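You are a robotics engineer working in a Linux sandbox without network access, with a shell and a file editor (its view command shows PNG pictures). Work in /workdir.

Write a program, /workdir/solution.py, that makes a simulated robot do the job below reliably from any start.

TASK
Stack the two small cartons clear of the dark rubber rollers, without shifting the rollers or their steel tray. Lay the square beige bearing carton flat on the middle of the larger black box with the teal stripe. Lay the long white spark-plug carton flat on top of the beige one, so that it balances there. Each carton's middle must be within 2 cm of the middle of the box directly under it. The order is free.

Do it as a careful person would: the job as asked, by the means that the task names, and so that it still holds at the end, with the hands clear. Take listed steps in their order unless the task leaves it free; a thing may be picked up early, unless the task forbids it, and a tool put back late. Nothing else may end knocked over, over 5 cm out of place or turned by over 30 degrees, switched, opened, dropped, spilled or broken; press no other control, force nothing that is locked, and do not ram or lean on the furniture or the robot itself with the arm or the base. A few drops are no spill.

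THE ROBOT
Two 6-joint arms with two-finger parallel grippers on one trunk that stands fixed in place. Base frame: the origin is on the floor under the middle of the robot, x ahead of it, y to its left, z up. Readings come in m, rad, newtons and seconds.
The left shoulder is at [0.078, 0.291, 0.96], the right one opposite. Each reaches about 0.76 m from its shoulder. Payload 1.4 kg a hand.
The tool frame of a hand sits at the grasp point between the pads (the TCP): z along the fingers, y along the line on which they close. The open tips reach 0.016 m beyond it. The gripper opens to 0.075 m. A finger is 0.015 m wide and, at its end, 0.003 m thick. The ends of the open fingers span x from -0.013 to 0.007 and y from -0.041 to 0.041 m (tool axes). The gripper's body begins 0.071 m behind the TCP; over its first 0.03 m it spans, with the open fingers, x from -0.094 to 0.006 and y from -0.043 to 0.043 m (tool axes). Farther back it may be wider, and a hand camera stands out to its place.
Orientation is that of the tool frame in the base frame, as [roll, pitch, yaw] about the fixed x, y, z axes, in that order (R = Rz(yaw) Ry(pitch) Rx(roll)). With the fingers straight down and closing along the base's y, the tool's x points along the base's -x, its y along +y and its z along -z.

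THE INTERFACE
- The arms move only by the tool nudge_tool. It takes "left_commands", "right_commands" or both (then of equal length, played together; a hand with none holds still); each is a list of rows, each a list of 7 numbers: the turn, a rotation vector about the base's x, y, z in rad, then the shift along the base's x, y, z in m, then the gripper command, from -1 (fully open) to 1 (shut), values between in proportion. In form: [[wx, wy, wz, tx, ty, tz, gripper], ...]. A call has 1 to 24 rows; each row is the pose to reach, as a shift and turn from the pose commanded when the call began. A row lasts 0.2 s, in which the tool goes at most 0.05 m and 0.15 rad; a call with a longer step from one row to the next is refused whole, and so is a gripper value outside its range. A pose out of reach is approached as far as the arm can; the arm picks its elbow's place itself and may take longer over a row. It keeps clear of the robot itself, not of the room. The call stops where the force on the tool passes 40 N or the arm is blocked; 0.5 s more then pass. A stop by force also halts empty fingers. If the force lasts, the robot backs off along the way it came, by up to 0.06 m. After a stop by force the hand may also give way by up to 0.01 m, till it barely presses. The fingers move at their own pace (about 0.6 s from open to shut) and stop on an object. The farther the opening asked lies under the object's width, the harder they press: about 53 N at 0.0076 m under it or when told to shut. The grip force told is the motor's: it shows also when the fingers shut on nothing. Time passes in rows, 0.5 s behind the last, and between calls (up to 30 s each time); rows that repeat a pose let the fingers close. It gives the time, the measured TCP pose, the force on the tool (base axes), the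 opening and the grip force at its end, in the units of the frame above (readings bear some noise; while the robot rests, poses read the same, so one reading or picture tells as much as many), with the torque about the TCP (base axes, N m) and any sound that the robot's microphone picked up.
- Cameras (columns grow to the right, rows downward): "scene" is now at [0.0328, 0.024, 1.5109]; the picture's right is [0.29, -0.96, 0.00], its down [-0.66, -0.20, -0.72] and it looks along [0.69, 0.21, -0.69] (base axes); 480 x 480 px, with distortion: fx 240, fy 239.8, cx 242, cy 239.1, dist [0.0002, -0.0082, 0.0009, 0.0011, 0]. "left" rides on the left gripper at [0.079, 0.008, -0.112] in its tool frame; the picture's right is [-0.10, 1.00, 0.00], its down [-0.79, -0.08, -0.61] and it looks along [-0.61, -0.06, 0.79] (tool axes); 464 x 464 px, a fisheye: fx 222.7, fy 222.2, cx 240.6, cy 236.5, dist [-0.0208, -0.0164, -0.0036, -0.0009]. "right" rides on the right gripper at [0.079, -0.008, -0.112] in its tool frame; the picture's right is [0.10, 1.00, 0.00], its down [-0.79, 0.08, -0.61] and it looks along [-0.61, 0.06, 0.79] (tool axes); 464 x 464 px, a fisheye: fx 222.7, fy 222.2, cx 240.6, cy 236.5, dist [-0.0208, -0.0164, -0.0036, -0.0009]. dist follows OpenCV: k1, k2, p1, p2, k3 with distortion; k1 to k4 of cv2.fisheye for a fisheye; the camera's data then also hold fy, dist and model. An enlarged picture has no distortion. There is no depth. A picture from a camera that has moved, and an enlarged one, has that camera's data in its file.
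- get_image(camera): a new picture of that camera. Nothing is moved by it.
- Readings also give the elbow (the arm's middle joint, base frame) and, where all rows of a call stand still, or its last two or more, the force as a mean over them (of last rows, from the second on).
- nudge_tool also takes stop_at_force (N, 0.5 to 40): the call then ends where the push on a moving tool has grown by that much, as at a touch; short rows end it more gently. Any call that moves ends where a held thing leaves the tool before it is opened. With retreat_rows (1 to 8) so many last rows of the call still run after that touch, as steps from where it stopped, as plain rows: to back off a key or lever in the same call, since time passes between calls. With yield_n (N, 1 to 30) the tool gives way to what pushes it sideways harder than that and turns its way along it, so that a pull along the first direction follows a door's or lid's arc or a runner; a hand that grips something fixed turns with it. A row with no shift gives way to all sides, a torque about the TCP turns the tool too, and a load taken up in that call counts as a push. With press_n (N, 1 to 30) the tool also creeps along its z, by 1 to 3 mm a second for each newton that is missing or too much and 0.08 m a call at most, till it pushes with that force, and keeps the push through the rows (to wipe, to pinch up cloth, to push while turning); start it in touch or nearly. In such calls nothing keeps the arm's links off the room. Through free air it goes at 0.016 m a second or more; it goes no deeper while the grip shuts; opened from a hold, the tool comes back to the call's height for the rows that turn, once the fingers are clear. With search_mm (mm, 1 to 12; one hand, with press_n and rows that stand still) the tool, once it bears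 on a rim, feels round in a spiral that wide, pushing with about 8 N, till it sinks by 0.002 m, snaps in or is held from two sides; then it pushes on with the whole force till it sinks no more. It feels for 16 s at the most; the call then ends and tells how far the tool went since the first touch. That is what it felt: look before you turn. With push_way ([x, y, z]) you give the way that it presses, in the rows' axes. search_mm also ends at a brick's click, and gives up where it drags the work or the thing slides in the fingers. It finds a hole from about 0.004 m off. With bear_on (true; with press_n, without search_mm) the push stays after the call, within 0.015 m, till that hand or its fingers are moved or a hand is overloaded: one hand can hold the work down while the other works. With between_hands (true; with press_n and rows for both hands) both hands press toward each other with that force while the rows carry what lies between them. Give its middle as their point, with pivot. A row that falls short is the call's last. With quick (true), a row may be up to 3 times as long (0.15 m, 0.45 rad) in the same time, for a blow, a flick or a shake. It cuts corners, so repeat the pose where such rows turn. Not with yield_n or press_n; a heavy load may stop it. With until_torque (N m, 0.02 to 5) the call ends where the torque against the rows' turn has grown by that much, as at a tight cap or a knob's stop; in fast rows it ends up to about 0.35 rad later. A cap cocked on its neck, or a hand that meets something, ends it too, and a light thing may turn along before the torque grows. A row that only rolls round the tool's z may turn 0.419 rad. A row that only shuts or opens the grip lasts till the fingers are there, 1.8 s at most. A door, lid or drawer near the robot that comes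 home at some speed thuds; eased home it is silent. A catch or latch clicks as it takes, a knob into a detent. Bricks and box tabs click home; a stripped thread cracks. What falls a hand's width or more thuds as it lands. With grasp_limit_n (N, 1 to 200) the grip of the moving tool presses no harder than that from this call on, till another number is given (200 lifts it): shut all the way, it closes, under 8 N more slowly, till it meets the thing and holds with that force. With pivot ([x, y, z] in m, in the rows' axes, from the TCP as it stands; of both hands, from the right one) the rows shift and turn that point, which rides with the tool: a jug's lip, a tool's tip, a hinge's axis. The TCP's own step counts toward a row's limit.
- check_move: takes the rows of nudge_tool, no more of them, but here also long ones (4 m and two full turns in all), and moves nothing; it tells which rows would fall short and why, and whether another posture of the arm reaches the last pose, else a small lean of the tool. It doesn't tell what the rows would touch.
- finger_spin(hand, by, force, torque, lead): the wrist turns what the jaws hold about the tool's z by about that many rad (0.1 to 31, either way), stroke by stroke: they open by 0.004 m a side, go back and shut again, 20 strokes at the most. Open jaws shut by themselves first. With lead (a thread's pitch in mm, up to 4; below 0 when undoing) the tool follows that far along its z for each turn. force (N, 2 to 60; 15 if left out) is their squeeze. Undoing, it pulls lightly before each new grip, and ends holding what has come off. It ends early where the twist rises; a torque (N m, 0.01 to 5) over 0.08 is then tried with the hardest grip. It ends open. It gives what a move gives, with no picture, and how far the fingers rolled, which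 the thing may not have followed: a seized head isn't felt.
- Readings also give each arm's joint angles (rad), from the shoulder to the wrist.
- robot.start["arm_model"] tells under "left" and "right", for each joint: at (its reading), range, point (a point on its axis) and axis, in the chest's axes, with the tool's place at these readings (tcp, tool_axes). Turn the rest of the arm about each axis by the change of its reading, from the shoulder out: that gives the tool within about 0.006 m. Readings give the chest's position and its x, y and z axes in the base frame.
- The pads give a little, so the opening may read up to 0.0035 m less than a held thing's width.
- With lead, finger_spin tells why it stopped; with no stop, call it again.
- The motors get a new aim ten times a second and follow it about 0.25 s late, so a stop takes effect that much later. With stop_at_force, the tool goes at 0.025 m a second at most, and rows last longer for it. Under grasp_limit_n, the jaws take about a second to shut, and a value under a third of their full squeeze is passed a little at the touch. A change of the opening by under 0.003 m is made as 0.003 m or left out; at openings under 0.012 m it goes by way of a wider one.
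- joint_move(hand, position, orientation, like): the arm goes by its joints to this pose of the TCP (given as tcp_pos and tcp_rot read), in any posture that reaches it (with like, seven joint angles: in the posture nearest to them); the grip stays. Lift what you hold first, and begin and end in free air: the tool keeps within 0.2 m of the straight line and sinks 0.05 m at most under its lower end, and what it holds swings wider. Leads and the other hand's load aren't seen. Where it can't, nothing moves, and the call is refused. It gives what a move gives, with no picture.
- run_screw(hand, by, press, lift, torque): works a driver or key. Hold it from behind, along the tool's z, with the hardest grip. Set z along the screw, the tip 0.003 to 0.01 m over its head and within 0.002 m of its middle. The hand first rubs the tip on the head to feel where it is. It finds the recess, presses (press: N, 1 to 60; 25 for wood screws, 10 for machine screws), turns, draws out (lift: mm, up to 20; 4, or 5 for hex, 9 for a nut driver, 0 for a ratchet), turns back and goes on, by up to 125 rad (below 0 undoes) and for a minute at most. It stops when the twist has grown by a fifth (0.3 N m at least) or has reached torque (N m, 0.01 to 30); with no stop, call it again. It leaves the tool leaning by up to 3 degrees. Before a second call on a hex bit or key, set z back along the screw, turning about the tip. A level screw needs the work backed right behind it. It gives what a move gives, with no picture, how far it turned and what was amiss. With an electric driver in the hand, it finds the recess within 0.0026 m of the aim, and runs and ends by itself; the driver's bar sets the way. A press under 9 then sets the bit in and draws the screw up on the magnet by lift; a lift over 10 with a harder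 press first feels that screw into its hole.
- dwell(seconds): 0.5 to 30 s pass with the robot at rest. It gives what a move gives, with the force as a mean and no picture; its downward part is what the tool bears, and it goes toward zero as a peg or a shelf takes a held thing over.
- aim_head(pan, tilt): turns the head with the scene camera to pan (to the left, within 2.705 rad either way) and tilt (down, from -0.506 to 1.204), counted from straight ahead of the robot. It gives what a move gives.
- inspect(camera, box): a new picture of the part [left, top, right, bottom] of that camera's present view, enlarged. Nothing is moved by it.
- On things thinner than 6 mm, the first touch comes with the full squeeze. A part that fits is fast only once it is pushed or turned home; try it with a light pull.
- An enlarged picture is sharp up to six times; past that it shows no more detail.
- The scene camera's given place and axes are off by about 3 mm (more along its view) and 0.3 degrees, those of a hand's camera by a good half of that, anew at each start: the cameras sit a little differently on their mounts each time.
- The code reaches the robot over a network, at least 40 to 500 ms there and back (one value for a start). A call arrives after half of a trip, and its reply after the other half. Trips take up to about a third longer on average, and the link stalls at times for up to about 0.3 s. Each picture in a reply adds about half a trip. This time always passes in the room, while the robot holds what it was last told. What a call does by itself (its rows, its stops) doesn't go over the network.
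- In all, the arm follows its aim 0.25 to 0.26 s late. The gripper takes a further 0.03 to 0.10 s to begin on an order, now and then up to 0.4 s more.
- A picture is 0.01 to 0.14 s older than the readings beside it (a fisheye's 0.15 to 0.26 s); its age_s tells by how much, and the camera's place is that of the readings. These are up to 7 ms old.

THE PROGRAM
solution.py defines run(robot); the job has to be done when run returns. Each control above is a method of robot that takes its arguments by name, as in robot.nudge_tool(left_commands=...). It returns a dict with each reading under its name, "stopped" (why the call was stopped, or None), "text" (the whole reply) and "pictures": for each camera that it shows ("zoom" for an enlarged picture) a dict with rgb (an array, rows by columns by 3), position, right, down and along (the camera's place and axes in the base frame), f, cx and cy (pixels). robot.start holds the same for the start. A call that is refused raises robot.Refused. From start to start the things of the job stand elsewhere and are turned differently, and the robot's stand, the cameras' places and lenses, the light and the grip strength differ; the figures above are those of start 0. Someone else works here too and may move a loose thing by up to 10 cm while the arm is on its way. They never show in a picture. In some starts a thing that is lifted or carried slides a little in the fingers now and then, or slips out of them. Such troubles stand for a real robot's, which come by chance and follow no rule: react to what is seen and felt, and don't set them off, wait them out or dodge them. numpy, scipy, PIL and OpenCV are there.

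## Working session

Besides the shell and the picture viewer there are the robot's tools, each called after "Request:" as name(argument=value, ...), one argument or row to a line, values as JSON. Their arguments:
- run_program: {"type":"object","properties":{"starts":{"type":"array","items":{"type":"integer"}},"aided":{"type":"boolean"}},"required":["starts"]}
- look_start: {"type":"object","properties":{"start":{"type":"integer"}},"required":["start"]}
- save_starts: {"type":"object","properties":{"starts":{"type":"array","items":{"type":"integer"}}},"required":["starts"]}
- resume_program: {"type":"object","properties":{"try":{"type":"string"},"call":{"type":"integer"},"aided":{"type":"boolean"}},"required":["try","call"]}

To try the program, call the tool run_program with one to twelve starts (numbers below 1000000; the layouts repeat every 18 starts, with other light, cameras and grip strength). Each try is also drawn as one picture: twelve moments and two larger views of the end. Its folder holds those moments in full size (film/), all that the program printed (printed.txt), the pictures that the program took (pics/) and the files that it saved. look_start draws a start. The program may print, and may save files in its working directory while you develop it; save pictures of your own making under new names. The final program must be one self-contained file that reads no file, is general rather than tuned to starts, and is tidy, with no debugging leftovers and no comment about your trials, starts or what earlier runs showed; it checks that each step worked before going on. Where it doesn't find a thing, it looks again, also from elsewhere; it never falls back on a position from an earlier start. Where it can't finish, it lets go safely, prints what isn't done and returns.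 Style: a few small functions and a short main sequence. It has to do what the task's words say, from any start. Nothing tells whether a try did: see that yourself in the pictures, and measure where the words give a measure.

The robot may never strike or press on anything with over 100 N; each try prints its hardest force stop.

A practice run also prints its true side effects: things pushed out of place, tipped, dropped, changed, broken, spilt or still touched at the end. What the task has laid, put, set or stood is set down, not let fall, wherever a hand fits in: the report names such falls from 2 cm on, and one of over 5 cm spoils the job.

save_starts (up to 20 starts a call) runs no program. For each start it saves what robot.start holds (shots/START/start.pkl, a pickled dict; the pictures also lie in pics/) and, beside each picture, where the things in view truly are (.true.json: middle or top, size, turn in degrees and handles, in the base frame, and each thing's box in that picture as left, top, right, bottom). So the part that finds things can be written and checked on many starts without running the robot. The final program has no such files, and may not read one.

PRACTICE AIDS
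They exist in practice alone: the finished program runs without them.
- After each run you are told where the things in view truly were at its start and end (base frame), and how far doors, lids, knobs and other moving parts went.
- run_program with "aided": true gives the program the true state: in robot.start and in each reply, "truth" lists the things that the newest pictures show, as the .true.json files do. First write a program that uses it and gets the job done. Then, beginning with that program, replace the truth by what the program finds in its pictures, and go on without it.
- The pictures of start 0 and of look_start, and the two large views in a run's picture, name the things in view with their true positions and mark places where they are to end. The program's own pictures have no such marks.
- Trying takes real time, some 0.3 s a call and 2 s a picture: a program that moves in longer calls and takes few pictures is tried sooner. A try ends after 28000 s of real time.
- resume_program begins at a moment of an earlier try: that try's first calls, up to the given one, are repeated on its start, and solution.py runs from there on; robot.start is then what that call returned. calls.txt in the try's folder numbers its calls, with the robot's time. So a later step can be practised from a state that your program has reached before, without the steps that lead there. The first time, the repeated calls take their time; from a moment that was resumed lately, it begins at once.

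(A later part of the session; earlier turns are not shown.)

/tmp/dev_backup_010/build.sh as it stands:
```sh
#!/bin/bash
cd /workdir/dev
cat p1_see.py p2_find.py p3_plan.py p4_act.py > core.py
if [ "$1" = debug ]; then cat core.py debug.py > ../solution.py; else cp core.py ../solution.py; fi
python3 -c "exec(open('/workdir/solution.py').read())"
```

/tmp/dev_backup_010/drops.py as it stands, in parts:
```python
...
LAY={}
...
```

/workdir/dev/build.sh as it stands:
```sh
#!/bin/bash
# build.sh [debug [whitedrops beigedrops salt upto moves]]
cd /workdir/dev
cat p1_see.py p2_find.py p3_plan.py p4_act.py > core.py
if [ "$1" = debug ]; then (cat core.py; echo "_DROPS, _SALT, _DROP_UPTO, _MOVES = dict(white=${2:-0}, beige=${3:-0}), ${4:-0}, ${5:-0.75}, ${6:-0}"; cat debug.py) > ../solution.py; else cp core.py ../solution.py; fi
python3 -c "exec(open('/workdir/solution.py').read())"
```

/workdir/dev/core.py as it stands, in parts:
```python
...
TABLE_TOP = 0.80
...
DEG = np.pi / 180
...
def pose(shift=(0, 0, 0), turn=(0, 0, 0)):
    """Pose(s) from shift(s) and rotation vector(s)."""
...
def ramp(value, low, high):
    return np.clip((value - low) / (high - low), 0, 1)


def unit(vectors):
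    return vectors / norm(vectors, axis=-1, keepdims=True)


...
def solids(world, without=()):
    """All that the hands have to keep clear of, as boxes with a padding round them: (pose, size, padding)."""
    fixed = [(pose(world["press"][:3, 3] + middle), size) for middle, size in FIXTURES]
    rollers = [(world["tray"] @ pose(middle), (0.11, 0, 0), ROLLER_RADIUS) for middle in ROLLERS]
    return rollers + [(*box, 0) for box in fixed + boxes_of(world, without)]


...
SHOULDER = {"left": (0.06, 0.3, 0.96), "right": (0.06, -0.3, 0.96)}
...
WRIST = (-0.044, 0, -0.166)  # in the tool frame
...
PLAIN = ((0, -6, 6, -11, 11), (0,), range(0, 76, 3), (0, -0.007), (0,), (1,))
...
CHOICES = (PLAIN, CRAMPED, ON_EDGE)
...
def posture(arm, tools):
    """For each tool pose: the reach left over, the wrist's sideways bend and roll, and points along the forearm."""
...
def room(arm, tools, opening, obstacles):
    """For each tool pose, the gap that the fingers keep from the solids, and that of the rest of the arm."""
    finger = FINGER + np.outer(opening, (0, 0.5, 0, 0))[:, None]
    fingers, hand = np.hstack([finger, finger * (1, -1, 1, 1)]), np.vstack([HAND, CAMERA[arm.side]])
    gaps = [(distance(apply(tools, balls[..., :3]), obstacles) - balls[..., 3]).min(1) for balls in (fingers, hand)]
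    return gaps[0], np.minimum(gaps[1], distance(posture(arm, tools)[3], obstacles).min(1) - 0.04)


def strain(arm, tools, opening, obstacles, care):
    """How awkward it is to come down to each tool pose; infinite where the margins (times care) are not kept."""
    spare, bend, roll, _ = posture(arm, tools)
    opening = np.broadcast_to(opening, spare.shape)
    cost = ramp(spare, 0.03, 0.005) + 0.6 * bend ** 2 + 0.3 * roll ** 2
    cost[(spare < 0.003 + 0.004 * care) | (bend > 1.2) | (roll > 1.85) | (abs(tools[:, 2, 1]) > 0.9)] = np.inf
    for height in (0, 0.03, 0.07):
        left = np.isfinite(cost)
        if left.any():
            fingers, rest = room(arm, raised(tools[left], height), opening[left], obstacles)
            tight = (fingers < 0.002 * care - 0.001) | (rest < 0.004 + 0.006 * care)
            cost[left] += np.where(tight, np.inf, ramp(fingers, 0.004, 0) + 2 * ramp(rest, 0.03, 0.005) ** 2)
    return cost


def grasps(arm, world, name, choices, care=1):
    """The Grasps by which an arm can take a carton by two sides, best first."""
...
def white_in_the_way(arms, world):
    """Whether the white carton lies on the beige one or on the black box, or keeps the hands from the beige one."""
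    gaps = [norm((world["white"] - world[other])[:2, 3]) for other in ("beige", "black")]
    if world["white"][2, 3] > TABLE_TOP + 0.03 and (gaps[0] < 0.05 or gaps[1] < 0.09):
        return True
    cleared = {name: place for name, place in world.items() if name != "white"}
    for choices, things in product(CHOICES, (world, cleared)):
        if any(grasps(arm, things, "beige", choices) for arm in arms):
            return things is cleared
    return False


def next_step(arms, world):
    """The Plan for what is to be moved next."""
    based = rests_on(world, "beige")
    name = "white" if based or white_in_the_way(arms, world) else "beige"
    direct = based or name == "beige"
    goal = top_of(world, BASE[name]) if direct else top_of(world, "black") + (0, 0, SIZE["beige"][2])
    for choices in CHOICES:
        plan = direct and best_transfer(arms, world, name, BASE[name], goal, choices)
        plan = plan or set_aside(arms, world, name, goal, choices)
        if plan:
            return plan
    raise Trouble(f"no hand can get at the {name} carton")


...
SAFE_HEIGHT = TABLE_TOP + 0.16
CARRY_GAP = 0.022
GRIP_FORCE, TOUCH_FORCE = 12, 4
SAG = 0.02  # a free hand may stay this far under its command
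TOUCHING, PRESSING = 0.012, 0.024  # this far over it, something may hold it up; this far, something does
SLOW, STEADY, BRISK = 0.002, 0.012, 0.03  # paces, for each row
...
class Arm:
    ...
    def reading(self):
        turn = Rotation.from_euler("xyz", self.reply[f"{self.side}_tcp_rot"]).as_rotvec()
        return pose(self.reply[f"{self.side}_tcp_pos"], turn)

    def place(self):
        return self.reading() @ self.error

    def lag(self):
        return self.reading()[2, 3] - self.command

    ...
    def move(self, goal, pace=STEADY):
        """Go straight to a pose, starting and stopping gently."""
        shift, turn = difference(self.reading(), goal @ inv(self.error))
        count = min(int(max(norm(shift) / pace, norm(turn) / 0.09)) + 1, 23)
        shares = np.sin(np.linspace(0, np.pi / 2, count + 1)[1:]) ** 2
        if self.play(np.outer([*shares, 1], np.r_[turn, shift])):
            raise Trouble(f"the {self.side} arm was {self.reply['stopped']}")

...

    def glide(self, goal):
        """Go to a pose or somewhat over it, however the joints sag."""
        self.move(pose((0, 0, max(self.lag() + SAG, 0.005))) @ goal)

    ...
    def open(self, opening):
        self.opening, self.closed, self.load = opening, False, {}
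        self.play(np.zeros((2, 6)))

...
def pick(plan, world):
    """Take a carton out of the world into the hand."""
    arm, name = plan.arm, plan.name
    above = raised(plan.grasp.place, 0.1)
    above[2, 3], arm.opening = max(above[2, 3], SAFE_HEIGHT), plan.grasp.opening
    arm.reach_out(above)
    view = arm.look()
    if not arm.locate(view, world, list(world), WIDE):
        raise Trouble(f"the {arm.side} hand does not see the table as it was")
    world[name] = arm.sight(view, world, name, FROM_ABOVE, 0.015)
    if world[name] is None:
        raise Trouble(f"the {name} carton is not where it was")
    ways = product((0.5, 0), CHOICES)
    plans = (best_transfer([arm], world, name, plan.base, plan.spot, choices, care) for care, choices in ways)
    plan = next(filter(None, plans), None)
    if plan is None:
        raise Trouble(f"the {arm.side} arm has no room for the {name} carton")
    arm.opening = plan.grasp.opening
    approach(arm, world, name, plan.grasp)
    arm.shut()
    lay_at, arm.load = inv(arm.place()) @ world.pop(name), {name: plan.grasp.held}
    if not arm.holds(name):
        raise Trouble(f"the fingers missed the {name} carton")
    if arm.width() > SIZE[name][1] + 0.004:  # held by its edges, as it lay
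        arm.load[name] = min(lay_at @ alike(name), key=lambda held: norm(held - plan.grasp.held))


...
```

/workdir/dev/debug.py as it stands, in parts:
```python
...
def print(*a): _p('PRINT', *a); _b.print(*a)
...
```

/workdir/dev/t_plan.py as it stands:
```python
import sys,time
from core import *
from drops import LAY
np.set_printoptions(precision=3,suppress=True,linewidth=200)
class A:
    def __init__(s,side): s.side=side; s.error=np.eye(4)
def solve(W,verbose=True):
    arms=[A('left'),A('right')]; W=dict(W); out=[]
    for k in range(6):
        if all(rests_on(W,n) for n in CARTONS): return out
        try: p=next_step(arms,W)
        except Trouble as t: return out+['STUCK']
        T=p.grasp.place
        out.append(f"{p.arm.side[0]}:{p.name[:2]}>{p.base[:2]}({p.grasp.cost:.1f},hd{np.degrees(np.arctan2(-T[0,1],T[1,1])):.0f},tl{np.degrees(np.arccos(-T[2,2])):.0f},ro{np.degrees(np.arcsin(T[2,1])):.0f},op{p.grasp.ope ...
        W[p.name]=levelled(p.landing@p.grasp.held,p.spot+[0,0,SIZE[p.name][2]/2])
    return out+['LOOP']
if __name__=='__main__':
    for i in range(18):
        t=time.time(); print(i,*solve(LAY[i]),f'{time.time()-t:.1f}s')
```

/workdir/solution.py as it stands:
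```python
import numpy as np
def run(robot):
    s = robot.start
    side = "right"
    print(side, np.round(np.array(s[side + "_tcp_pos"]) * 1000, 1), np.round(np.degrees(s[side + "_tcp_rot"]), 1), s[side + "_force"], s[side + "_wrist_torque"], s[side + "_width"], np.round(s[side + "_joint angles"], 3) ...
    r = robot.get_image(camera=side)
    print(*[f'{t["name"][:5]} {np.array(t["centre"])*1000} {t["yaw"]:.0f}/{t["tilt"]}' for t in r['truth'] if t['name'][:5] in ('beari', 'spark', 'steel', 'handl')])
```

```bash
cd /workdir/dev; cat > t_spare.py <<'E'
import sys,time
import core
from core import *
from drops import LAY
class A:
    def __init__(s,side): s.side=side; s.error=np.eye(4)
for side,p,r,j in (('left',(646.4,-14.5,835.3),(-176.9,46.2,171.8),.494),('right',(681.5,-59.8,873.8),(-179.9,53.4,168.6),.391),('right',(676.8,-60.7,887),(-179.5,53.1,169),.415)):
    T=pose(np.array(p)/1000,Rotation.from_euler('xyz',r,degrees=True).as_rotvec())
    print(j,posture(A(side),T[None])[0])
arms=[A('left'),A('right')]
for i in (0,1,2,3,6,16,7):
    out=[]
    for dx,dy in ((0,0),(-.005,.005),(-.005,-.005),(.005,.005),(.005,-.005),(-.01,0),(.01,0)):
        W={k:pose((dx,dy,0))@v for k,v in LAY[i].items()}
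        p=next_step(arms,W); T=p.grasp.place
        out.append(f"{p.arm.side[0]}:{p.name[:2]} c{p.grasp.cost:.1f} sp{posture(p.arm,T[None])[0][0]*1000:.0f} tl{np.degrees(np.arccos(-T[2,2])):.0f} gap{room(p.arm,T[None],p.grasp.opening,solids(W,[p.name]))[1][0]*1000:.0f}")
    print(i,' | '.join(out))
E
python3 t_spare.py
```

```text
0.494 [0.00382613]
0.391 [0.00100591]
0.415 [0.00145478]
0 l:be c2.4 sp23 tl49 gap25 | l:be c2.2 sp29 tl49 gap25 | r:be c2.7 sp11 tl40 gap13 | l:be c2.5 sp21 tl49 gap25 | l:be c2.7 sp16 tl49 gap25 | l:be c2.2 sp31 tl49 gap25 | l:be c2.8 sp14 tl49 gap25
1 l:be c1.7 sp30 tl46 gap26 | l:be c1.8 sp13 tl40 gap25 | l:be c2.0 sp9 tl40 gap25 | l:be c1.7 sp28 tl46 gap26 | l:be c1.9 sp23 tl46 gap26 | l:be c1.7 sp15 tl40 gap25 | l:be c2.0 sp21 tl46 gap26
2 r:be c1.9 sp19 tl40 gap14 | r:be c1.7 sp9 tl37 gap21 | r:be c1.7 sp25 tl40 gap14 | r:be c2.2 sp12 tl40 gap14 | r:be c2.0 sp16 tl40 gap14 | r:be c1.6 sp27 tl40 gap14 | r:be c2.3 sp10 tl40 gap14
3 r:wh c0.1 sp41 tl33 gap83 | r:wh c0.1 sp44 tl33 gap83 | r:be c4.1 sp7 tl52 gap13 | r:wh c0.1 sp35 tl33 gap83 | r:wh c0.1 sp39 tl33 gap83 | r:be c4.0 sp9 tl52 gap13 | r:wh c0.1 sp33 tl33 gap83
6 r:wh c0.1 sp41 tl33 gap83 | r:wh c0.1 sp44 tl33 gap83 | r:be c4.1 sp7 tl52 gap13 | r:wh c0.1 sp35 tl33 gap83 | r:wh c0.1 sp39 tl33 gap83 | r:be c4.0 sp9 tl52 gap13 | r:wh c0.1 sp33 tl33 gap83
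16 r:wh c0.1 sp54 tl36 gap81 | r:wh c0.1 sp56 tl36 gap81 | r:be c4.1 sp7 tl52 gap13 | r:wh c0.1 sp59 tl39 gap80 | r:wh c0.1 sp51 tl36 gap81 | r:be c4.0 sp9 tl52 gap13 | r:wh c0.1 sp57 tl39 gap80
7 l:be c2.2 sp26 tl52 gap15 | l:be c2.1 sp33 tl52 gap15 | l:be c2.2 sp27 tl52 gap15 | l:be c2.3 sp25 tl52 gap15 | l:be c2.5 sp19 tl52 gap15 | l:be c2.2 sp31 tl49 gap25 | l:be c2.6 sp18 tl52 gap15
```

```bash
cd /workdir; cp dev/old/solution_v023_clean.py solution.py 2>/dev/null || cp old/solution_v023_clean.py solution.py; wc -l solution.py; cd dev; cat > t_spare2.py <<'E'
from core import *
from drops import LAY
class A:
    def __init__(s,side): s.side=side; s.error=np.eye(4)
arms=[A('left'),A('right')]
def best(W):
    gs=[(g.cost,a,g) for a in arms for g in grasps(a,W,'beige',PLAIN)[:1]]
    if not gs: return 'none'
    c,a,g=min(gs,key=lambda x:x[0]); return f"{a.side[0]}{c:.1f}/sp{posture(a,g.place[None])[0][0]*1000:.0f}"
for i in (0,4,1,2,9,3,16,7,8):
    out=[]
    for dx,dy in ((0,0),(-.005,.005),(-.005,-.005),(.005,.005),(.005,-.005),(-.01,0),(.01,0),(.02,0)):
        W={k:pose((dx,dy,0))@v for k,v in LAY[i].items()}
        out.append(best(W)+' > '+best({k:v for k,v in W.items() if k!='white'}))
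    print(i,' | '.join(out))
E
python3 t_spare2.py
```

```text
955 solution.py
0 l2.2/sp26 > r1.0/sp29 | l2.1/sp33 > r1.0/sp30 | l2.2/sp27 > r0.8/sp31 | l2.3/sp25 > r1.3/sp22 | l2.5/sp19 > r1.1/sp27 | l2.1/sp34 > r0.8/sp32 | l2.6/sp18 > r1.3/sp30 | l2.9/sp9 > r1.7/sp21
4 l2.2/sp26 > r1.0/sp29 | l2.1/sp33 > r1.0/sp30 | l2.2/sp27 > r0.8/sp31 | l2.3/sp25 > r1.3/sp22 | l2.5/sp19 > r1.1/sp27 | l2.1/sp34 > r0.8/sp32 | l2.6/sp18 > r1.3/sp30 | l2.9/sp9 > r1.7/sp21
1 l1.7/sp30 > l0.9/sp27 | l1.6/sp25 > l0.8/sp34 | l1.7/sp32 > l0.9/sp28 | l1.7/sp28 > l1.0/sp30 | l1.9/sp29 > l1.2/sp25 | l1.5/sp27 > l0.7/sp24 | l1.9/sp33 > l1.2/sp24 | l2.0/sp35 > l1.5/sp24
2 r1.9/sp14 > r0.5/sp37 | r1.7/sp9 > r0.5/sp39 | r1.5/sp13 > r0.4/sp32 | r2.1/sp7 > r0.5/sp30 | r2.0/sp11 > r0.5/sp34 | r1.4/sp16 > r0.4/sp34 | r2.3/sp10 > r0.6/sp28 | r2.8/sp8 > r0.8/sp30
9 r1.9/sp14 > r0.5/sp37 | r1.7/sp9 > r0.5/sp39 | r1.5/sp13 > r0.4/sp32 | r2.1/sp7 > r0.5/sp30 | r2.0/sp11 > r0.5/sp34 | r1.4/sp16 > r0.4/sp34 | r2.3/sp10 > r0.6/sp28 | r2.8/sp8 > r0.8/sp30
3 none > r1.8/sp9 | none > r1.7/sp11 | r4.1/sp7 > r1.5/sp15 | none > r2.1/sp13 | none > r1.9/sp17 | r4.0/sp9 > r1.4/sp18 | none > r2.2/sp11 | none > r2.6/sp9
16 none > r1.8/sp9 | none > r1.7/sp11 | r4.1/sp7 > r1.5/sp15 | none > r2.1/sp13 | none > r1.9/sp17 | r4.0/sp9 > r1.4/sp18 | none > r2.2/sp11 | none > r2.6/sp9
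7 l2.2/sp26 > r1.0/sp29 | l2.1/sp33 > r1.0/sp30 | l2.2/sp27 > r0.8/sp31 | l2.3/sp25 > r1.3/sp22 | l2.5/sp19 > r1.1/sp27 | l2.1/sp34 > r0.8/sp32 | l2.6/sp18 > r1.3/sp30 | l2.9/sp9 > r1.7/sp21
8 l2.2/sp26 > r1.0/sp29 | l2.1/sp33 > r1.0/sp30 | l2.2/sp27 > r0.8/sp31 | l2.3/sp25 > r1.3/sp22 | l2.5/sp19 > r1.1/sp27 | l2.1/sp34 > r0.8/sp32 | l2.6/sp18 > r1.3/sp30 | l2.9/sp9 > r1.7/sp21
```

```bash
cd /workdir/dev; python3 - <<'E'
import re
p=open('p3_plan.py').read()
old='''    for choices, things in product(CHOICES, (world, cleared)):
        if any(grasps(arm, things, "beige", choices) for arm in arms):
            return things is cleared
    return False
'''
new='''    for choices in CHOICES:
        now, later = ([grasp.cost for arm in arms for grasp in grasps(arm, things, "beige", choices)]
                      for things in (world, cleared))
        if later:
            return min(now, default=np.inf) > min(later) + 2
    return False
'''
assert old in p; p=p.replace(old,new)
old="    cost = ramp(spare, 0.03, 0.005) + 0.6 * bend ** 2 + 0.3 * roll ** 2\n"
new="    cost = ramp(spare, 0.03, 0.005) + ramp(spare, 0.015, 0.003) + 0.6 * bend ** 2 + 0.3 * roll ** 2\n"
assert old in p; p=p.replace(old,new)
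open('p3_plan.py','w').write(p)
p=open('p4_act.py').read()
old='''    def glide(self, goal):
'''
new='''    def hoist(self):
        """Rise a little by the shoulder alone. In a straight rise the other joints start first and drag the load."""
        shoulder = pose((0, 0, self.lag())) @ pose(SHOULDER[self.side])
        wrist = (inv(shoulder) @ self.reading() @ pose(WRIST))[:3, 3]
        self.move(shoulder @ pose(turn=HOIST * unit(np.cross(wrist, (0, 0, 1)))) @ inv(shoulder) @ self.place())

    def glide(self, goal):
'''
assert old in p; p=p.replace(old,new)
old="CARRY_GAP = 0.022\n"
new="CARRY_GAP = 0.022\nHOIST = 4 * DEG\n"
assert old in p; p=p.replace(old,new)
old='''key=lambda held: norm(held - plan.grasp.held))
'''
new=old+"    arm.hoist()\n"
assert old in p; p=p.replace(old,new)
open('p4_act.py','w').write(p)
E
./build.sh; grep -n "def pose" -A8 core.py; grep -n "def ramp" -A4 core.py; python3 t_spare.py | tail -7; python3 t_plan.py; cat t_drop.py | head -30
```

```text
47:def pose(shift=(0, 0, 0), turn=(0, 0, 0)):
48-    """Pose(s) from shift(s) and rotation vector(s)."""
49-    shift, turn = np.broadcast_arrays(np.asarray(shift, float), np.asarray(turn, float))
50-    out = np.zeros(shift.shape[:-1] + (4, 4))
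51-    out[..., :3, :3] = Rotation.from_rotvec(turn.reshape(-1, 3).copy()).as_matrix().reshape(turn.shape + (3,))
52-    out[..., :3, 3], out[..., 3, 3] = shift, 1
53-    return out
54-
55-
60:def ramp(value, low, high):
61-    return np.clip((value - low) / (high - low), 0, 1)
62-
63-
64-def unit(vectors):
0 l:be c2.4 sp23 tl49 gap25 | l:be c2.2 sp29 tl49 gap25 | l:be c2.4 sp24 tl49 gap25 | l:be c2.5 sp21 tl49 gap25 | l:be c2.7 sp16 tl49 gap25 | l:be c2.2 sp31 tl49 gap25 | l:be c2.8 sp14 tl49 gap25
1 l:be c1.7 sp30 tl46 gap26 | l:be c1.6 sp25 tl43 gap20 | l:be c1.7 sp32 tl46 gap26 | l:be c1.7 sp28 tl46 gap26 | l:be c1.9 sp23 tl46 gap26 | l:be c1.7 sp15 tl40 gap25 | l:be c2.0 sp21 tl46 gap26
2 r:be c1.9 sp19 tl40 gap14 | r:be c1.9 sp21 tl40 gap14 | r:be c1.7 sp25 tl40 gap14 | r:be c2.3 sp19 tl40 gap13 | r:be c2.0 sp16 tl40 gap14 | r:be c1.6 sp27 tl40 gap14 | r:be c2.4 sp17 tl40 gap13
3 r:wh c0.1 sp41 tl33 gap83 | r:wh c0.1 sp44 tl33 gap83 | r:wh c0.1 sp48 tl33 gap83 | r:wh c0.1 sp35 tl33 gap83 | r:wh c0.1 sp39 tl33 gap83 | r:wh c0.1 sp50 tl33 gap83 | r:wh c0.1 sp33 tl33 gap83
6 r:wh c0.1 sp41 tl33 gap83 | r:wh c0.1 sp44 tl33 gap83 | r:wh c0.1 sp48 tl33 gap83 | r:wh c0.1 sp35 tl33 gap83 | r:wh c0.1 sp39 tl33 gap83 | r:wh c0.1 sp50 tl33 gap83 | r:wh c0.1 sp33 tl33 gap83
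16 r:wh c0.1 sp54 tl36 gap81 | r:wh c0.1 sp56 tl36 gap81 | r:wh c0.1 sp60 tl36 gap81 | r:wh c0.1 sp59 tl39 gap80 | r:wh c0.1 sp51 tl36 gap81 | r:wh c0.1 sp62 tl36 gap81 | r:wh c0.1 sp57 tl39 gap80
7 l:be c2.2 sp26 tl52 gap15 | l:be c2.1 sp33 tl52 gap15 | l:be c2.2 sp27 tl52 gap15 | l:be c2.3 sp25 tl52 gap15 | l:be c2.5 sp19 tl52 gap15 | l:be c2.2 sp31 tl49 gap25 | l:be c2.6 sp18 tl52 gap15
0 l:be>bl(2.4,hd-10,tl49,ro-4,op75) l:wh>be(0.2,hd-0,tl39,ro0,op56) 0.2s
1 l:be>bl(1.7,hd-10,tl46,ro-4,op75) l:wh>be(0.1,hd-0,tl33,ro0,op56) 0.2s
2 r:be>bl(1.9,hd-0,tl40,ro0,op75) l:wh>be(0.4,hd-0,tl51,ro0,op56) 0.2s
3 r:wh>ta(0.1,hd-0,tl33,ro0,op56) r:be>bl(1.8,hd-0,tl52,ro0,op75) r:wh>be(0.3,hd10,tl63,ro0,op56) 0.5s
4 l:be>bl(2.4,hd-10,tl49,ro-4,op75) l:wh>be(0.2,hd-0,tl39,ro0,op56) 0.2s
5 l:be>bl(2.4,hd-10,tl49,ro-4,op75) l:wh>be(0.2,hd-0,tl42,ro0,op56) 0.2s
6 r:wh>ta(0.1,hd-0,tl33,ro0,op56) r:be>bl(1.8,hd6,tl49,ro2,op75) r:wh>be(0.2,hd10,tl57,ro0,op56) 0.6s
7 l:be>bl(2.2,hd-6,tl52,ro-2,op75) l:wh>be(0.2,hd-0,tl39,ro0,op56) 0.2s
8 l:be>bl(2.2,hd-6,tl52,ro-2,op75) r:wh>be(0.2,hd-0,tl45,ro0,op56) 0.2s
9 r:be>bl(1.9,hd-0,tl40,ro0,op75) l:wh>be(0.4,hd-0,tl51,ro0,op56) 0.2s
10 l:be>bl(2.4,hd-10,tl49,ro-4,op75) l:wh>be(0.2,hd-0,tl39,ro0,op56) 0.2s
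11 r:be>bl(1.9,hd-0,tl40,ro0,op75) r:wh>be(0.2,hd-0,tl45,ro0,op56) 0.2s
12 l:be>bl(1.7,hd-10,tl46,ro-4,op75) l:wh>be(0.1,hd-0,tl30,ro0,op56) 0.2s
13 l:be>bl(2.4,hd-10,tl49,ro-4,op75) l:wh>be(0.2,hd-0,tl42,ro0,op56) 0.3s
14 l:be>bl(2.4,hd-10,tl49,ro-4,op75) l:wh>be(0.2,hd-0,tl39,ro0,op56) 0.2s
15 r:be>bl(1.9,hd-0,tl40,ro0,op75) r:wh>be(0.3,hd-0,tl54,ro0,op56) 0.2s
16 r:wh>ta(0.1,hd-0,tl36,ro0,op56) r:be>bl(1.8,hd6,tl49,ro2,op75) r:wh>be(0.4,hd40,tl66,ro0,op56) 0.6s
17 l:be>bl(2.2,hd-6,tl52,ro-2,op75) l:wh>be(0.2,hd-0,tl39,ro0,op56) 0.2s
import pickle,sys,time
from core import *
from drops import kind
from t_plan import solve
from collections import Counter,defaultdict
D=[o for o in pickle.load(open('drops.pkl','rb')) if o['name']==sys.argv[1]][::int(sys.argv[2])]
res=defaultdict(Counter); T=[]
for o in D:
    w=dict(o['world'])
    for c in CARTONS: w[c]=upright(c,w[c])
    t=time.time(); r=solve(w); T.append(time.time()-t)
    res[kind(o)]['STUCK' if r and r[-1] in('STUCK','LOOP') else len(r)]+=1
    if len(sys.argv)>3 and sys.argv[3] in kind(o): print(o['s'],kind(o),*r)
for k,v in res.items(): print(k,dict(v))
print('time',np.mean(T),max(T))
```

```bash
cd /workdir/dev; python3 - <<'E'
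p=open('p3_plan.py').read()
old='''    if world["white"][2, 3] > TABLE_TOP + 0.03 and (gaps[0] < 0.05 or gaps[1] < 0.09):
'''
new='''    aloft = world["white"][2, 3] > TABLE_TOP + 0.03
    if aloft and (gaps[0] < 0.05 or gaps[1] < 0.09):
'''
assert old in p; p=p.replace(old,new)
old="            return min(now, default=np.inf) > min(later) + 2\n"
new="            return not now or aloft and min(now) > min(later) + 2\n"
assert old in p; p=p.replace(old,new)
old="or keeps the hands from the beige one."
new="or hampers the hands at the beige one."
assert old in p; p=p.replace(old,new)
open('p3_plan.py','w').write(p)
p=open('p4_act.py').read()
old='''        self.move(shoulder @ pose(turn=HOIST * unit(np.cross(wrist, (0, 0, 1)))) @ inv(shoulder) @ self.place())
'''
new='''        swing = shoulder @ pose(turn=HOIST * unit(np.cross(wrist, (0, 0, 1)))) @ inv(shoulder)
        self.move(swing @ self.place(), SLOW)
'''
assert old in p; p=p.replace(old,new)
open('p4_act.py','w').write(p)
E
./build.sh; awk 'length>120' ../solution.py; ls old | tail -8
(timeout 500 python3 t_drop.py beige 4 > /tmp/new_drop.txt &
mkdir -p /tmp/oldv; cp old/solution_v023_clean.py /tmp/oldv/core.py; cp t_drop.py t_plan.py drops.py drops.pkl /tmp/oldv/; cd /tmp/oldv; timeout 500 python3 t_drop.py beige 4 > /tmp/old_drop.txt; wait)
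echo OLD; cat /tmp/old_drop.txt; echo NEW; cat /tmp/new_drop.txt
```

```text
p4_act_v022.py
p4_act_v023.py
p4_v014.py
p4_v021.py
solution_v022_clean.py
solution_v023_clean.py
v010
v012
OLD
rollers lean<30 {2: 3}
rollers lean<60 {2: 2}
black flat {2: 14, 1: 4}
rim lean<60 {2: 1}
gap steep {2: 7}
gap lean<60 {2: 9, 3: 1}
gap flat {2: 9}
rim lean<30 {2: 2}
gap lean<30 {2: 1}
rollers flat {2: 1}
time 1.5420434607399836 4.4272520542144775
NEW
rollers lean<30 {2: 3}
rollers lean<60 {2: 2}
black flat {2: 14, 1: 4}
rim lean<60 {2: 1}
gap steep {2: 7}
gap lean<60 {2: 9, 3: 1}
gap flat {2: 9}
rim lean<30 {2: 2}
gap lean<30 {2: 1}
rollers flat {2: 1}
time 1.8624059315080996 4.587601184844971
```

```bash
cd /workdir/dev; ./build.sh debug
cat > liftcheck.py <<'E'
"""liftcheck.py rundirs : largest true shift of tray/rollers during an aided debug try, first slide in the hand, elbow at each shut"""
import sys,pickle,numpy as np,re
for d in sys.argv[1:]:
    L,_=pickle.load(open(d+'/log.pkl','rb'))
    n=int(d.split('start')[-1])%18
    tx,ty={**{k:(.57,-.04) for k in (0,4,5,7,8,10,13,14,17)},**{k:(.57,.01) for k in (1,12)},**{k:(.57,-.09) for k in (2,9,11,15)},**{k:(.62,-.09) for k in (3,6,16)}}[n]
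    tray=roll=0; shuts=[]; fresh=False
    for e in L:
        if e['kind']=='call':
            for t in e['reply'].get('truth') or []:
                c=np.array(t['centre'][:2])-(tx,ty)
                if 'tray' in t['name']: tray=max(tray,np.hypot(*c))
                if 'handlebar' in t['name']: roll=max(roll,min(np.hypot(c[0],c[1]-y) for y in (-.037,0,.037)))
            if 'grasp_limit_n' in e['args']:
                h=[x for x in e['args'] if 'commands' in x][0].split('_')[0]; shuts.append(f"{h[0]} J3 {e['reply'][h+'_joint angles'][3]:.2f}"); fresh=True
        if e['kind']=='fit' and e['who']=='check_hold' and fresh:
            m=np.linalg.inv(e['frame'])@e['move']@e['frame']; shuts[-1]+=f" {list(e['things'])[0][:2]} slide {np.round(m[[0,2],3]*1000).astype(int)}"; fresh=False
    print(d.split('/')[-1],f'L{n} tray {tray*1000:.0f} roller {roll*1000:.0f} |',' | '.join(shuts))
E
cd ..; python3 dev/liftcheck.py runs/028_* runs/029_* runs/031_* | cut -c1-170
```

```text
028_start11 L11 tray 0 roller 1 | r J3 0.66 be slide [2 2] | r J3 1.24 be slide [1 1] | r J3 1.58 wh slide [ 3 -3]
028_start12 L12 tray 0 roller 0 | l J3 0.92 | l J3 0.90 be slide [ 0 -1] | l J3 1.02 wh slide [ 2 -1]
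028_start13 L13 tray 0 roller 0 | l J3 0.67 | l J3 0.55 be slide [-2  4] | l J3 1.12 wh slide [2 1]
028_start16 L16 tray 0 roller 0 | r J3 1.20 wh slide [-1  0] | r J3 0.73 be slide [ 0 -3] | l J3 0.74 be slide [5 0] | r J3 1.76 wh slide [-3  1]
028_start2 L2 tray 0 roller 0 | r J3 0.76 be slide [-1  1] | l J3 0.91 be slide [3 1] | l J3 1.00 wh slide [ 4 -1]
028_start4 L4 tray 0 roller 0 | l J3 0.53 be slide [2 4] | l J3 0.74 be slide [-1  0] | l J3 0.95 wh slide [1 3]
028_start5 L5 tray 0 roller 0 | l J3 0.68 be slide [4 3] | l J3 1.04 be slide [ 7 -1] | l J3 1.05 wh slide [4 3]
028_start7 L7 tray 0 roller 0 | l J3 0.88 be slide [ 2 -2] | l J3 0.93 be slide [-6  1] | l J3 1.01 wh slide [3 4]
029_start0 L0 tray 1 roller 1 | l J3 0.59 be slide [4 0] | l J3 1.00 wh slide [3 2] | l J3 1.57 wh slide [1 0]
029_start1 L1 tray 0 roller 0 | l J3 0.91 be slide [ 1 -1] | l J3 1.04 wh slide [3 0] | l J3 2.13 wh slide [-2 -3]
029_start14 L14 tray 0 roller 0 | l J3 0.58 be slide [-1  6] | l J3 0.98 wh slide [ 3 -1] | l J3 1.40 wh slide [ 2 -1]
029_start15 L15 tray 0 roller 1 | r J3 0.77 be slide [-3  4] | r J3 1.76 | r J3 2.15 wh slide [  3 -10]
029_start17 L17 tray 0 roller 2 | l J3 0.92 be slide [ 4 -3] | l J3 1.02 | l J3 1.34 wh slide [  8 -12]
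029_start3 L3 tray 0 roller 0 | r J3 1.39 wh slide [5 0] | r J3 0.63 be slide [ 1 -2] | l J3 0.87 | r J3 1.41 wh slide [-1 -2]
029_start8 L8 tray 0 roller 1 | l J3 0.91 be slide [3 0] | l J3 1.01 wh slide [3 3] | r J3 1.75 wh slide [  3 -12]
029_start9 L9 tray 0 roller 0 | r J3 0.51 be slide [6 7] | l J3 0.99 wh slide [ 4 -2] | l J3 1.32 wh slide [1 0]
031_start81000 L0 tray 0 roller 1 | l J3 0.51 be slide [15  8] | l J3 0.99 wh slide [ 2 -1]
031_start81006 L6 tray 0 roller 0 | r J3 1.09 wh slide [ 1 -1] | r J3 0.65 be slide [-4  7] | r J3 2.15 wh slide [ 2 -3]
```

Request:
run_program(
  starts=[81000,81006,7002,4,13,14,0,9],
  aided=true,
)

```text
start 81000: the program ran to its end; ended at 198 s after 107 calls; force stops 0; side effects: none; picture: runs/040_start81000/film.png
truly, at the start (base frame, m): bearing box middle [0.643, -0.022, 0.842], turned 0.0 degrees; brake shoe box middle [0.585, 0.178, 0.82], turned -124.0 degrees; spark plug box middle [0.537, -0.04, 0.85], turned 0.0 degrees; blast air valve middle [0.338, 0.43, 0.935], turned to -0.0 degrees (shut 0.0, open 90.0); handlebar grip middle [0.57, -0.077, 0.819], turned 0.0 degrees; handlebar grip middle [0.57, -0.04, 0.819], turned 0.0 degrees; steel parts tray middle [0.57, -0.04, 0.812], turned 0.0 degrees; handlebar grip middle [0.57, -0.003, 0.819], turned 0.0 degrees; filter press door middle [0.724, 0.087, 0.934], turned to 0.0 degrees (shut 0.0, open 110.0)
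truly, at the end (base frame, m): bearing box middle [0.585, 0.18, 0.85], turned 10.0 degrees; brake shoe box middle [0.585, 0.178, 0.82], turned -124.0 degrees; spark plug box middle [0.587, 0.183, 0.874], turned -10.0 degrees
truly, parts that move: blast air valve turns from 0 (shut) to 90 (open) degrees: -0 at the start, -0 to -0 on the way, -0 at the end; filter press door turns from 0 (shut) to 110 (open) degrees: 0 at the start, 0 to 0 on the way, 0 at the end; filter press key slides from 0 (shut) to 4 (open) mm: -0 at the start, -0 to -0 on the way, -0 at the end; filter press ram slides from 0 (shut) to 155 (open) mm: 0 at the start, 0 to 0 on the way, 0 at the end; waste oil bucket handle turns from 93 (shut) to -93 (open) degrees: 93 at the start, 93 to 93 on the way, 93 at the end
Both cartons are stacked on the black box.

start 81006: the program ran to its end; ended at 263 s after 160 calls; force stops 0; side effects: none; picture: runs/040_start81006/film.png
truly, at the start (base frame, m): bearing box middle [0.693, -0.072, 0.842], turned 0.0 degrees; brake shoe box middle [0.626, 0.066, 0.82], turned -91.0 degrees; spark plug box middle [0.587, -0.09, 0.85], turned 0.0 degrees; blast air valve middle [0.388, 0.38, 0.935], turned to -0.0 degrees (shut 0.0, open 90.0); handlebar grip middle [0.62, -0.127, 0.819], turned 0.0 degrees; handlebar grip middle [0.62, -0.09, 0.819], turned 0.0 degrees; steel parts tray middle [0.62, -0.09, 0.812], turned 0.0 degrees; handlebar grip middle [0.62, -0.053, 0.819], turned 0.0 degrees
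truly, at the end (base frame, m): bearing box middle [0.623, 0.065, 0.85], turned 18.0 degrees; brake shoe box middle [0.626, 0.066, 0.82], turned -91.0 degrees; spark plug box middle [0.622, 0.064, 0.874], turned 30.0 degrees; blast air valve middle [0.388, 0.38, 0.935], turned to -0.0 degrees (shut 0.0, open 90.0)
truly, parts that move: blast air valve turns from 0 (shut) to 90 (open) degrees: -0 at the start, -0 to -0 on the way, -0 at the end; filter press door turns from 0 (shut) to 110 (open) degrees: 0 at the start, 0 to 0 on the way, 0 at the end; filter press key slides from 0 (shut) to 4 (open) mm: -0 at the start, -0 to -0 on the way, -0 at the end; filter press ram slides from 0 (shut) to 155 (open) mm: 0 at the start, 0 to 0 on the way, 0 at the end; waste oil bucket handle turns from 93 (shut) to -93 (open) degrees: 93 at the start, 93 to 93 on the way, 93 at the end
Both cartons are stacked on the black box.

start 7002: the program ran to its end; ended at 162 s after 110 calls; force stops 0; side effects: none; picture: runs/040_start7002/film.png
truly, at the start (base frame, m): bearing box middle [0.643, -0.022, 0.842], turned 0.0 degrees; brake shoe box middle [0.585, 0.178, 0.82], turned -124.0 degrees; spark plug box middle [0.537, -0.04, 0.85], turned 0.0 degrees; blast air valve middle [0.338, 0.43, 0.935], turned to -0.0 degrees (shut 0.0, open 90.0); handlebar grip middle [0.57, -0.003, 0.819], turned 0.0 degrees; handlebar grip middle [0.57, -0.04, 0.819], turned 0.0 degrees; handlebar grip middle [0.57, -0.077, 0.819], turned 0.0 degrees; steel parts tray middle [0.57, -0.04, 0.812], turned 0.0 degrees; filter press door middle [0.724, 0.087, 0.934], turned to 0.0 degrees (shut 0.0, open 110.0)
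truly, at the end (base frame, m): bearing box middle [0.582, 0.181, 0.85], turned 1.0 degrees; brake shoe box middle [0.585, 0.178, 0.82], turned -124.0 degrees; spark plug box middle [0.583, 0.181, 0.874], turned -9.0 degrees
truly, parts that move: blast air valve turns from 0 (shut) to 90 (open) degrees: -0 at the start, -0 to -0 on the way, -0 at the end; filter press door turns from 0 (shut) to 110 (open) degrees: 0 at the start, 0 to 0 on the way, 0 at the end; filter press key slides from 0 (shut) to 4 (open) mm: -0 at the start, -0 to -0 on the way, -0 at the end; filter press ram slides from 0 (shut) to 155 (open) mm: 0 at the start, 0 to 0 on the way, 0 at the end; waste oil bucket handle turns from 93 (shut) to -93 (open) degrees: 93 at the start, 93 to 93 on the way, 93 at the end
Both cartons are stacked on the black box.

start 4: the program ran to its end; ended at 162 s after 104 calls; force stops 0; side effects: none; picture: runs/040_start4/film.png
truly, at the start (base frame, m): bearing box middle [0.643, -0.022, 0.842], turned 0.0 degrees; brake shoe box middle [0.583, 0.169, 0.82], turned 71.0 degrees; spark plug box middle [0.537, -0.04, 0.85], turned 0.0 degrees; blast air valve middle [0.338, 0.43, 0.935], turned to -0.0 degrees (shut 0.0, open 90.0); handlebar grip middle [0.57, -0.077, 0.819], turned 0.0 degrees; handlebar grip middle [0.57, -0.04, 0.819], turned 0.0 degrees; steel parts tray middle [0.57, -0.04, 0.812], turned 0.0 degrees; handlebar grip middle [0.57, -0.003, 0.819], turned 0.0 degrees; filter press door middle [0.724, 0.087, 0.934], turned to 0.0 degrees (shut 0.0, open 110.0)
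truly, at the end (base frame, m): bearing box middle [0.582, 0.171, 0.85], turned 0.0 degrees; brake shoe box middle [0.583, 0.169, 0.82], turned 71.0 degrees; spark plug box middle [0.579, 0.173, 0.874], turned -10.0 degrees
truly, parts that move: blast air valve turns from 0 (shut) to 90 (open) degrees: -0 at the start, -0 to -0 on the way, -0 at the end; filter press door turns from 0 (shut) to 110 (open) degrees: 0 at the start, 0 to 0 on the way, 0 at the end; filter press key slides from 0 (shut) to 4 (open) mm: -0 at the start, -0 to -0 on the way, -0 at the end; filter press ram slides from 0 (shut) to 155 (open) mm: 0 at the start, 0 to 0 on the way, 0 at the end; waste oil bucket handle turns from 93 (shut) to -93 (open) degrees: 93 at the start, 93 to 93 on the way, 93 at the end
Both cartons are stacked on the black box.

start 13: the program ran to its end; ended at 157 s after 104 calls; force stops 0; side effects: none; picture: runs/040_start13/film.png
truly, at the start (base frame, m): bearing box middle [0.643, -0.022, 0.842], turned 0.0 degrees; brake shoe box middle [0.652, 0.136, 0.82], turned 98.0 degrees; spark plug box middle [0.537, -0.04, 0.85], turned 0.0 degrees; blast air valve middle [0.338, 0.43, 0.935], turned to -0.0 degrees (shut 0.0, open 90.0); handlebar grip middle [0.57, -0.077, 0.819], turned 0.0 degrees; handlebar grip middle [0.57, -0.04, 0.819], turned 0.0 degrees; steel parts tray middle [0.57, -0.04, 0.812], turned 0.0 degrees; handlebar grip middle [0.57, -0.003, 0.819], turned 0.0 degrees; filter press door middle [0.724, 0.087, 0.934], turned to 0.0 degrees (shut 0.0, open 110.0)
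truly, at the end (base frame, m): bearing box middle [0.65, 0.139, 0.85], turned -20.0 degrees; brake shoe box middle [0.652, 0.136, 0.82], turned 98.0 degrees; spark plug box middle [0.648, 0.141, 0.874], turned -20.0 degrees
truly, parts that move: blast air valve turns from 0 (shut) to 90 (open) degrees: -0 at the start, -0 to -0 on the way, -0 at the end; filter press door turns from 0 (shut) to 110 (open) degrees: 0 at the start, 0 to 0 on the way, 0 at the end; filter press key slides from 0 (shut) to 4 (open) mm: -0 at the start, -0 to -0 on the way, -0 at the end; filter press ram slides from 0 (shut) to 155 (open) mm: 0 at the start, 0 to 0 on the way, 0 at the end; waste oil bucket handle turns from 93 (shut) to -93 (open) degrees: 93 at the start, 93 to 93 on the way, 93 at the end
Both cartons are stacked on the black box.

start 14: the program ran to its end; ended at 171 s after 106 calls; force stops 0; side effects: none; picture: runs/040_start14/film.png
truly, at the start (base frame, m): bearing box middle [0.643, -0.022, 0.842], turned 0.0 degrees; brake shoe box middle [0.59, 0.153, 0.82], turned -9.0 degrees; spark plug box middle [0.537, -0.04, 0.85], turned 0.0 degrees; blast air valve middle [0.338, 0.43, 0.935], turned to -0.0 degrees (shut 0.0, open 90.0); handlebar grip middle [0.57, -0.077, 0.819], turned 0.0 degrees; handlebar grip middle [0.57, -0.003, 0.819], turned 0.0 degrees; handlebar grip middle [0.57, -0.04, 0.819], turned 0.0 degrees; steel parts tray middle [0.57, -0.04, 0.812], turned 0.0 degrees; filter press door middle [0.724, 0.087, 0.934], turned to 0.0 degrees (shut 0.0, open 110.0); filter press key middle [0.726, 0.09, 1.13], slid to -0.0 (shut 0.0, open 0.004)
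truly, at the end (base frame, m): bearing box middle [0.588, 0.153, 0.85], turned 1.0 degrees; brake shoe box middle [0.59, 0.153, 0.82], turned -9.0 degrees; spark plug box middle [0.589, 0.154, 0.874], turned -10.0 degrees
truly, parts that move: blast air valve turns from 0 (shut) to 90 (open) degrees: -0 at the start, -0 to -0 on the way, -0 at the end; filter press door turns from 0 (shut) to 110 (open) degrees: 0 at the start, 0 to 0 on the way, 0 at the end; filter press key slides from 0 (shut) to 4 (open) mm: -0 at the start, -0 to -0 on the way, -0 at the end; filter press ram slides from 0 (shut) to 155 (open) mm: 0 at the start, 0 to 0 on the way, 0 at the end; waste oil bucket handle turns from 93 (shut) to -93 (open) degrees: 93 at the start, 93 to 93 on the way, 93 at the end
Both cartons are stacked on the black box.

start 0: the program ran to its end; ended at 158 s after 111 calls; force stops 0; side effects: none; picture: runs/040_start0/film.png
truly, at the start (base frame, m): bearing box middle [0.643, -0.022, 0.842], turned 0.0 degrees; brake shoe box middle [0.585, 0.178, 0.82], turned -124.0 degrees; spark plug box middle [0.537, -0.04, 0.85], turned 0.0 degrees; blast air valve middle [0.338, 0.43, 0.935], turned to -0.0 degrees (shut 0.0, open 90.0); handlebar grip middle [0.57, -0.003, 0.819], turned 0.0 degrees; handlebar grip middle [0.57, -0.04, 0.819], turned 0.0 degrees; steel parts tray middle [0.57, -0.04, 0.812], turned 0.0 degrees; handlebar grip middle [0.57, -0.077, 0.819], turned 0.0 degrees; filter press door middle [0.724, 0.087, 0.934], turned to 0.0 degrees (shut 0.0, open 110.0)
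truly, at the end (base frame, m): bearing box middle [0.584, 0.179, 0.85], turned 9.0 degrees; brake shoe box middle [0.585, 0.178, 0.82], turned -124.0 degrees; spark plug box middle [0.584, 0.182, 0.874], turned -10.0 degrees
truly, parts that move: blast air valve turns from 0 (shut) to 90 (open) degrees: -0 at the start, -0 to -0 on the way, -0 at the end; filter press door turns from 0 (shut) to 110 (open) degrees: 0 at the start, 0 to 0 on the way, 0 at the end; filter press key slides from 0 (shut) to 4 (open) mm: -0 at the start, -0 to -0 on the way, -0 at the end; filter press ram slides from 0 (shut) to 155 (open) mm: 0 at the start, 0 to 0 on the way, 0 at the end; waste oil bucket handle turns from 93 (shut) to -93 (open) degrees: 93 at the start, 93 to 93 on the way, 93 at the end
Both cartons are stacked on the black box.

start 9: the program ran to its end; ended at 170 s after 117 calls; force stops 0; side effects: none; picture: runs/040_start9/film.png
truly, at the start (base frame, m): bearing box middle [0.643, -0.072, 0.842], turned 0.0 degrees; brake shoe box middle [0.636, 0.122, 0.82], turned -171.0 degrees; spark plug box middle [0.537, -0.09, 0.85], turned 0.0 degrees; blast air valve middle [0.338, 0.38, 0.935], turned to -0.0 degrees (shut 0.0, open 90.0); handlebar grip middle [0.57, -0.127, 0.819], turned 0.0 degrees; handlebar grip middle [0.57, -0.09, 0.819], turned 0.0 degrees; steel parts tray middle [0.57, -0.09, 0.812], turned 0.0 degrees; handlebar grip middle [0.57, -0.053, 0.819], turned 0.0 degrees; filter press door middle [0.724, 0.037, 0.934], turned to 0.0 degrees (shut 0.0, open 110.0)
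truly, at the end (base frame, m): bearing box middle [0.634, 0.12, 0.85], turned 30.0 degrees; brake shoe box middle [0.636, 0.122, 0.82], turned -171.0 degrees; spark plug box middle [0.634, 0.122, 0.874], turned -8.0 degrees; handlebar grip middle [0.57, -0.127, 0.819], turned 0.0 degrees
truly, parts that move: blast air valve turns from 0 (shut) to 90 (open) degrees: -0 at the start, -0 to -0 on the way, -0 at the end; filter press door turns from 0 (shut) to 110 (open) degrees: 0 at the start, 0 to 0 on the way, 0 at the end; filter press key slides from 0 (shut) to 4 (open) mm: -0 at the start, -0 to -0 on the way, -0 at the end; filter press ram slides from 0 (shut) to 155 (open) mm: 0 at the start, 0 to 0 on the way, 0 at the end; waste oil bucket handle turns from 93 (shut) to -93 (open) degrees: 93 at the start, 93 to 93 on the way, 93 at the end
Both cartons are stacked on the black box.
```

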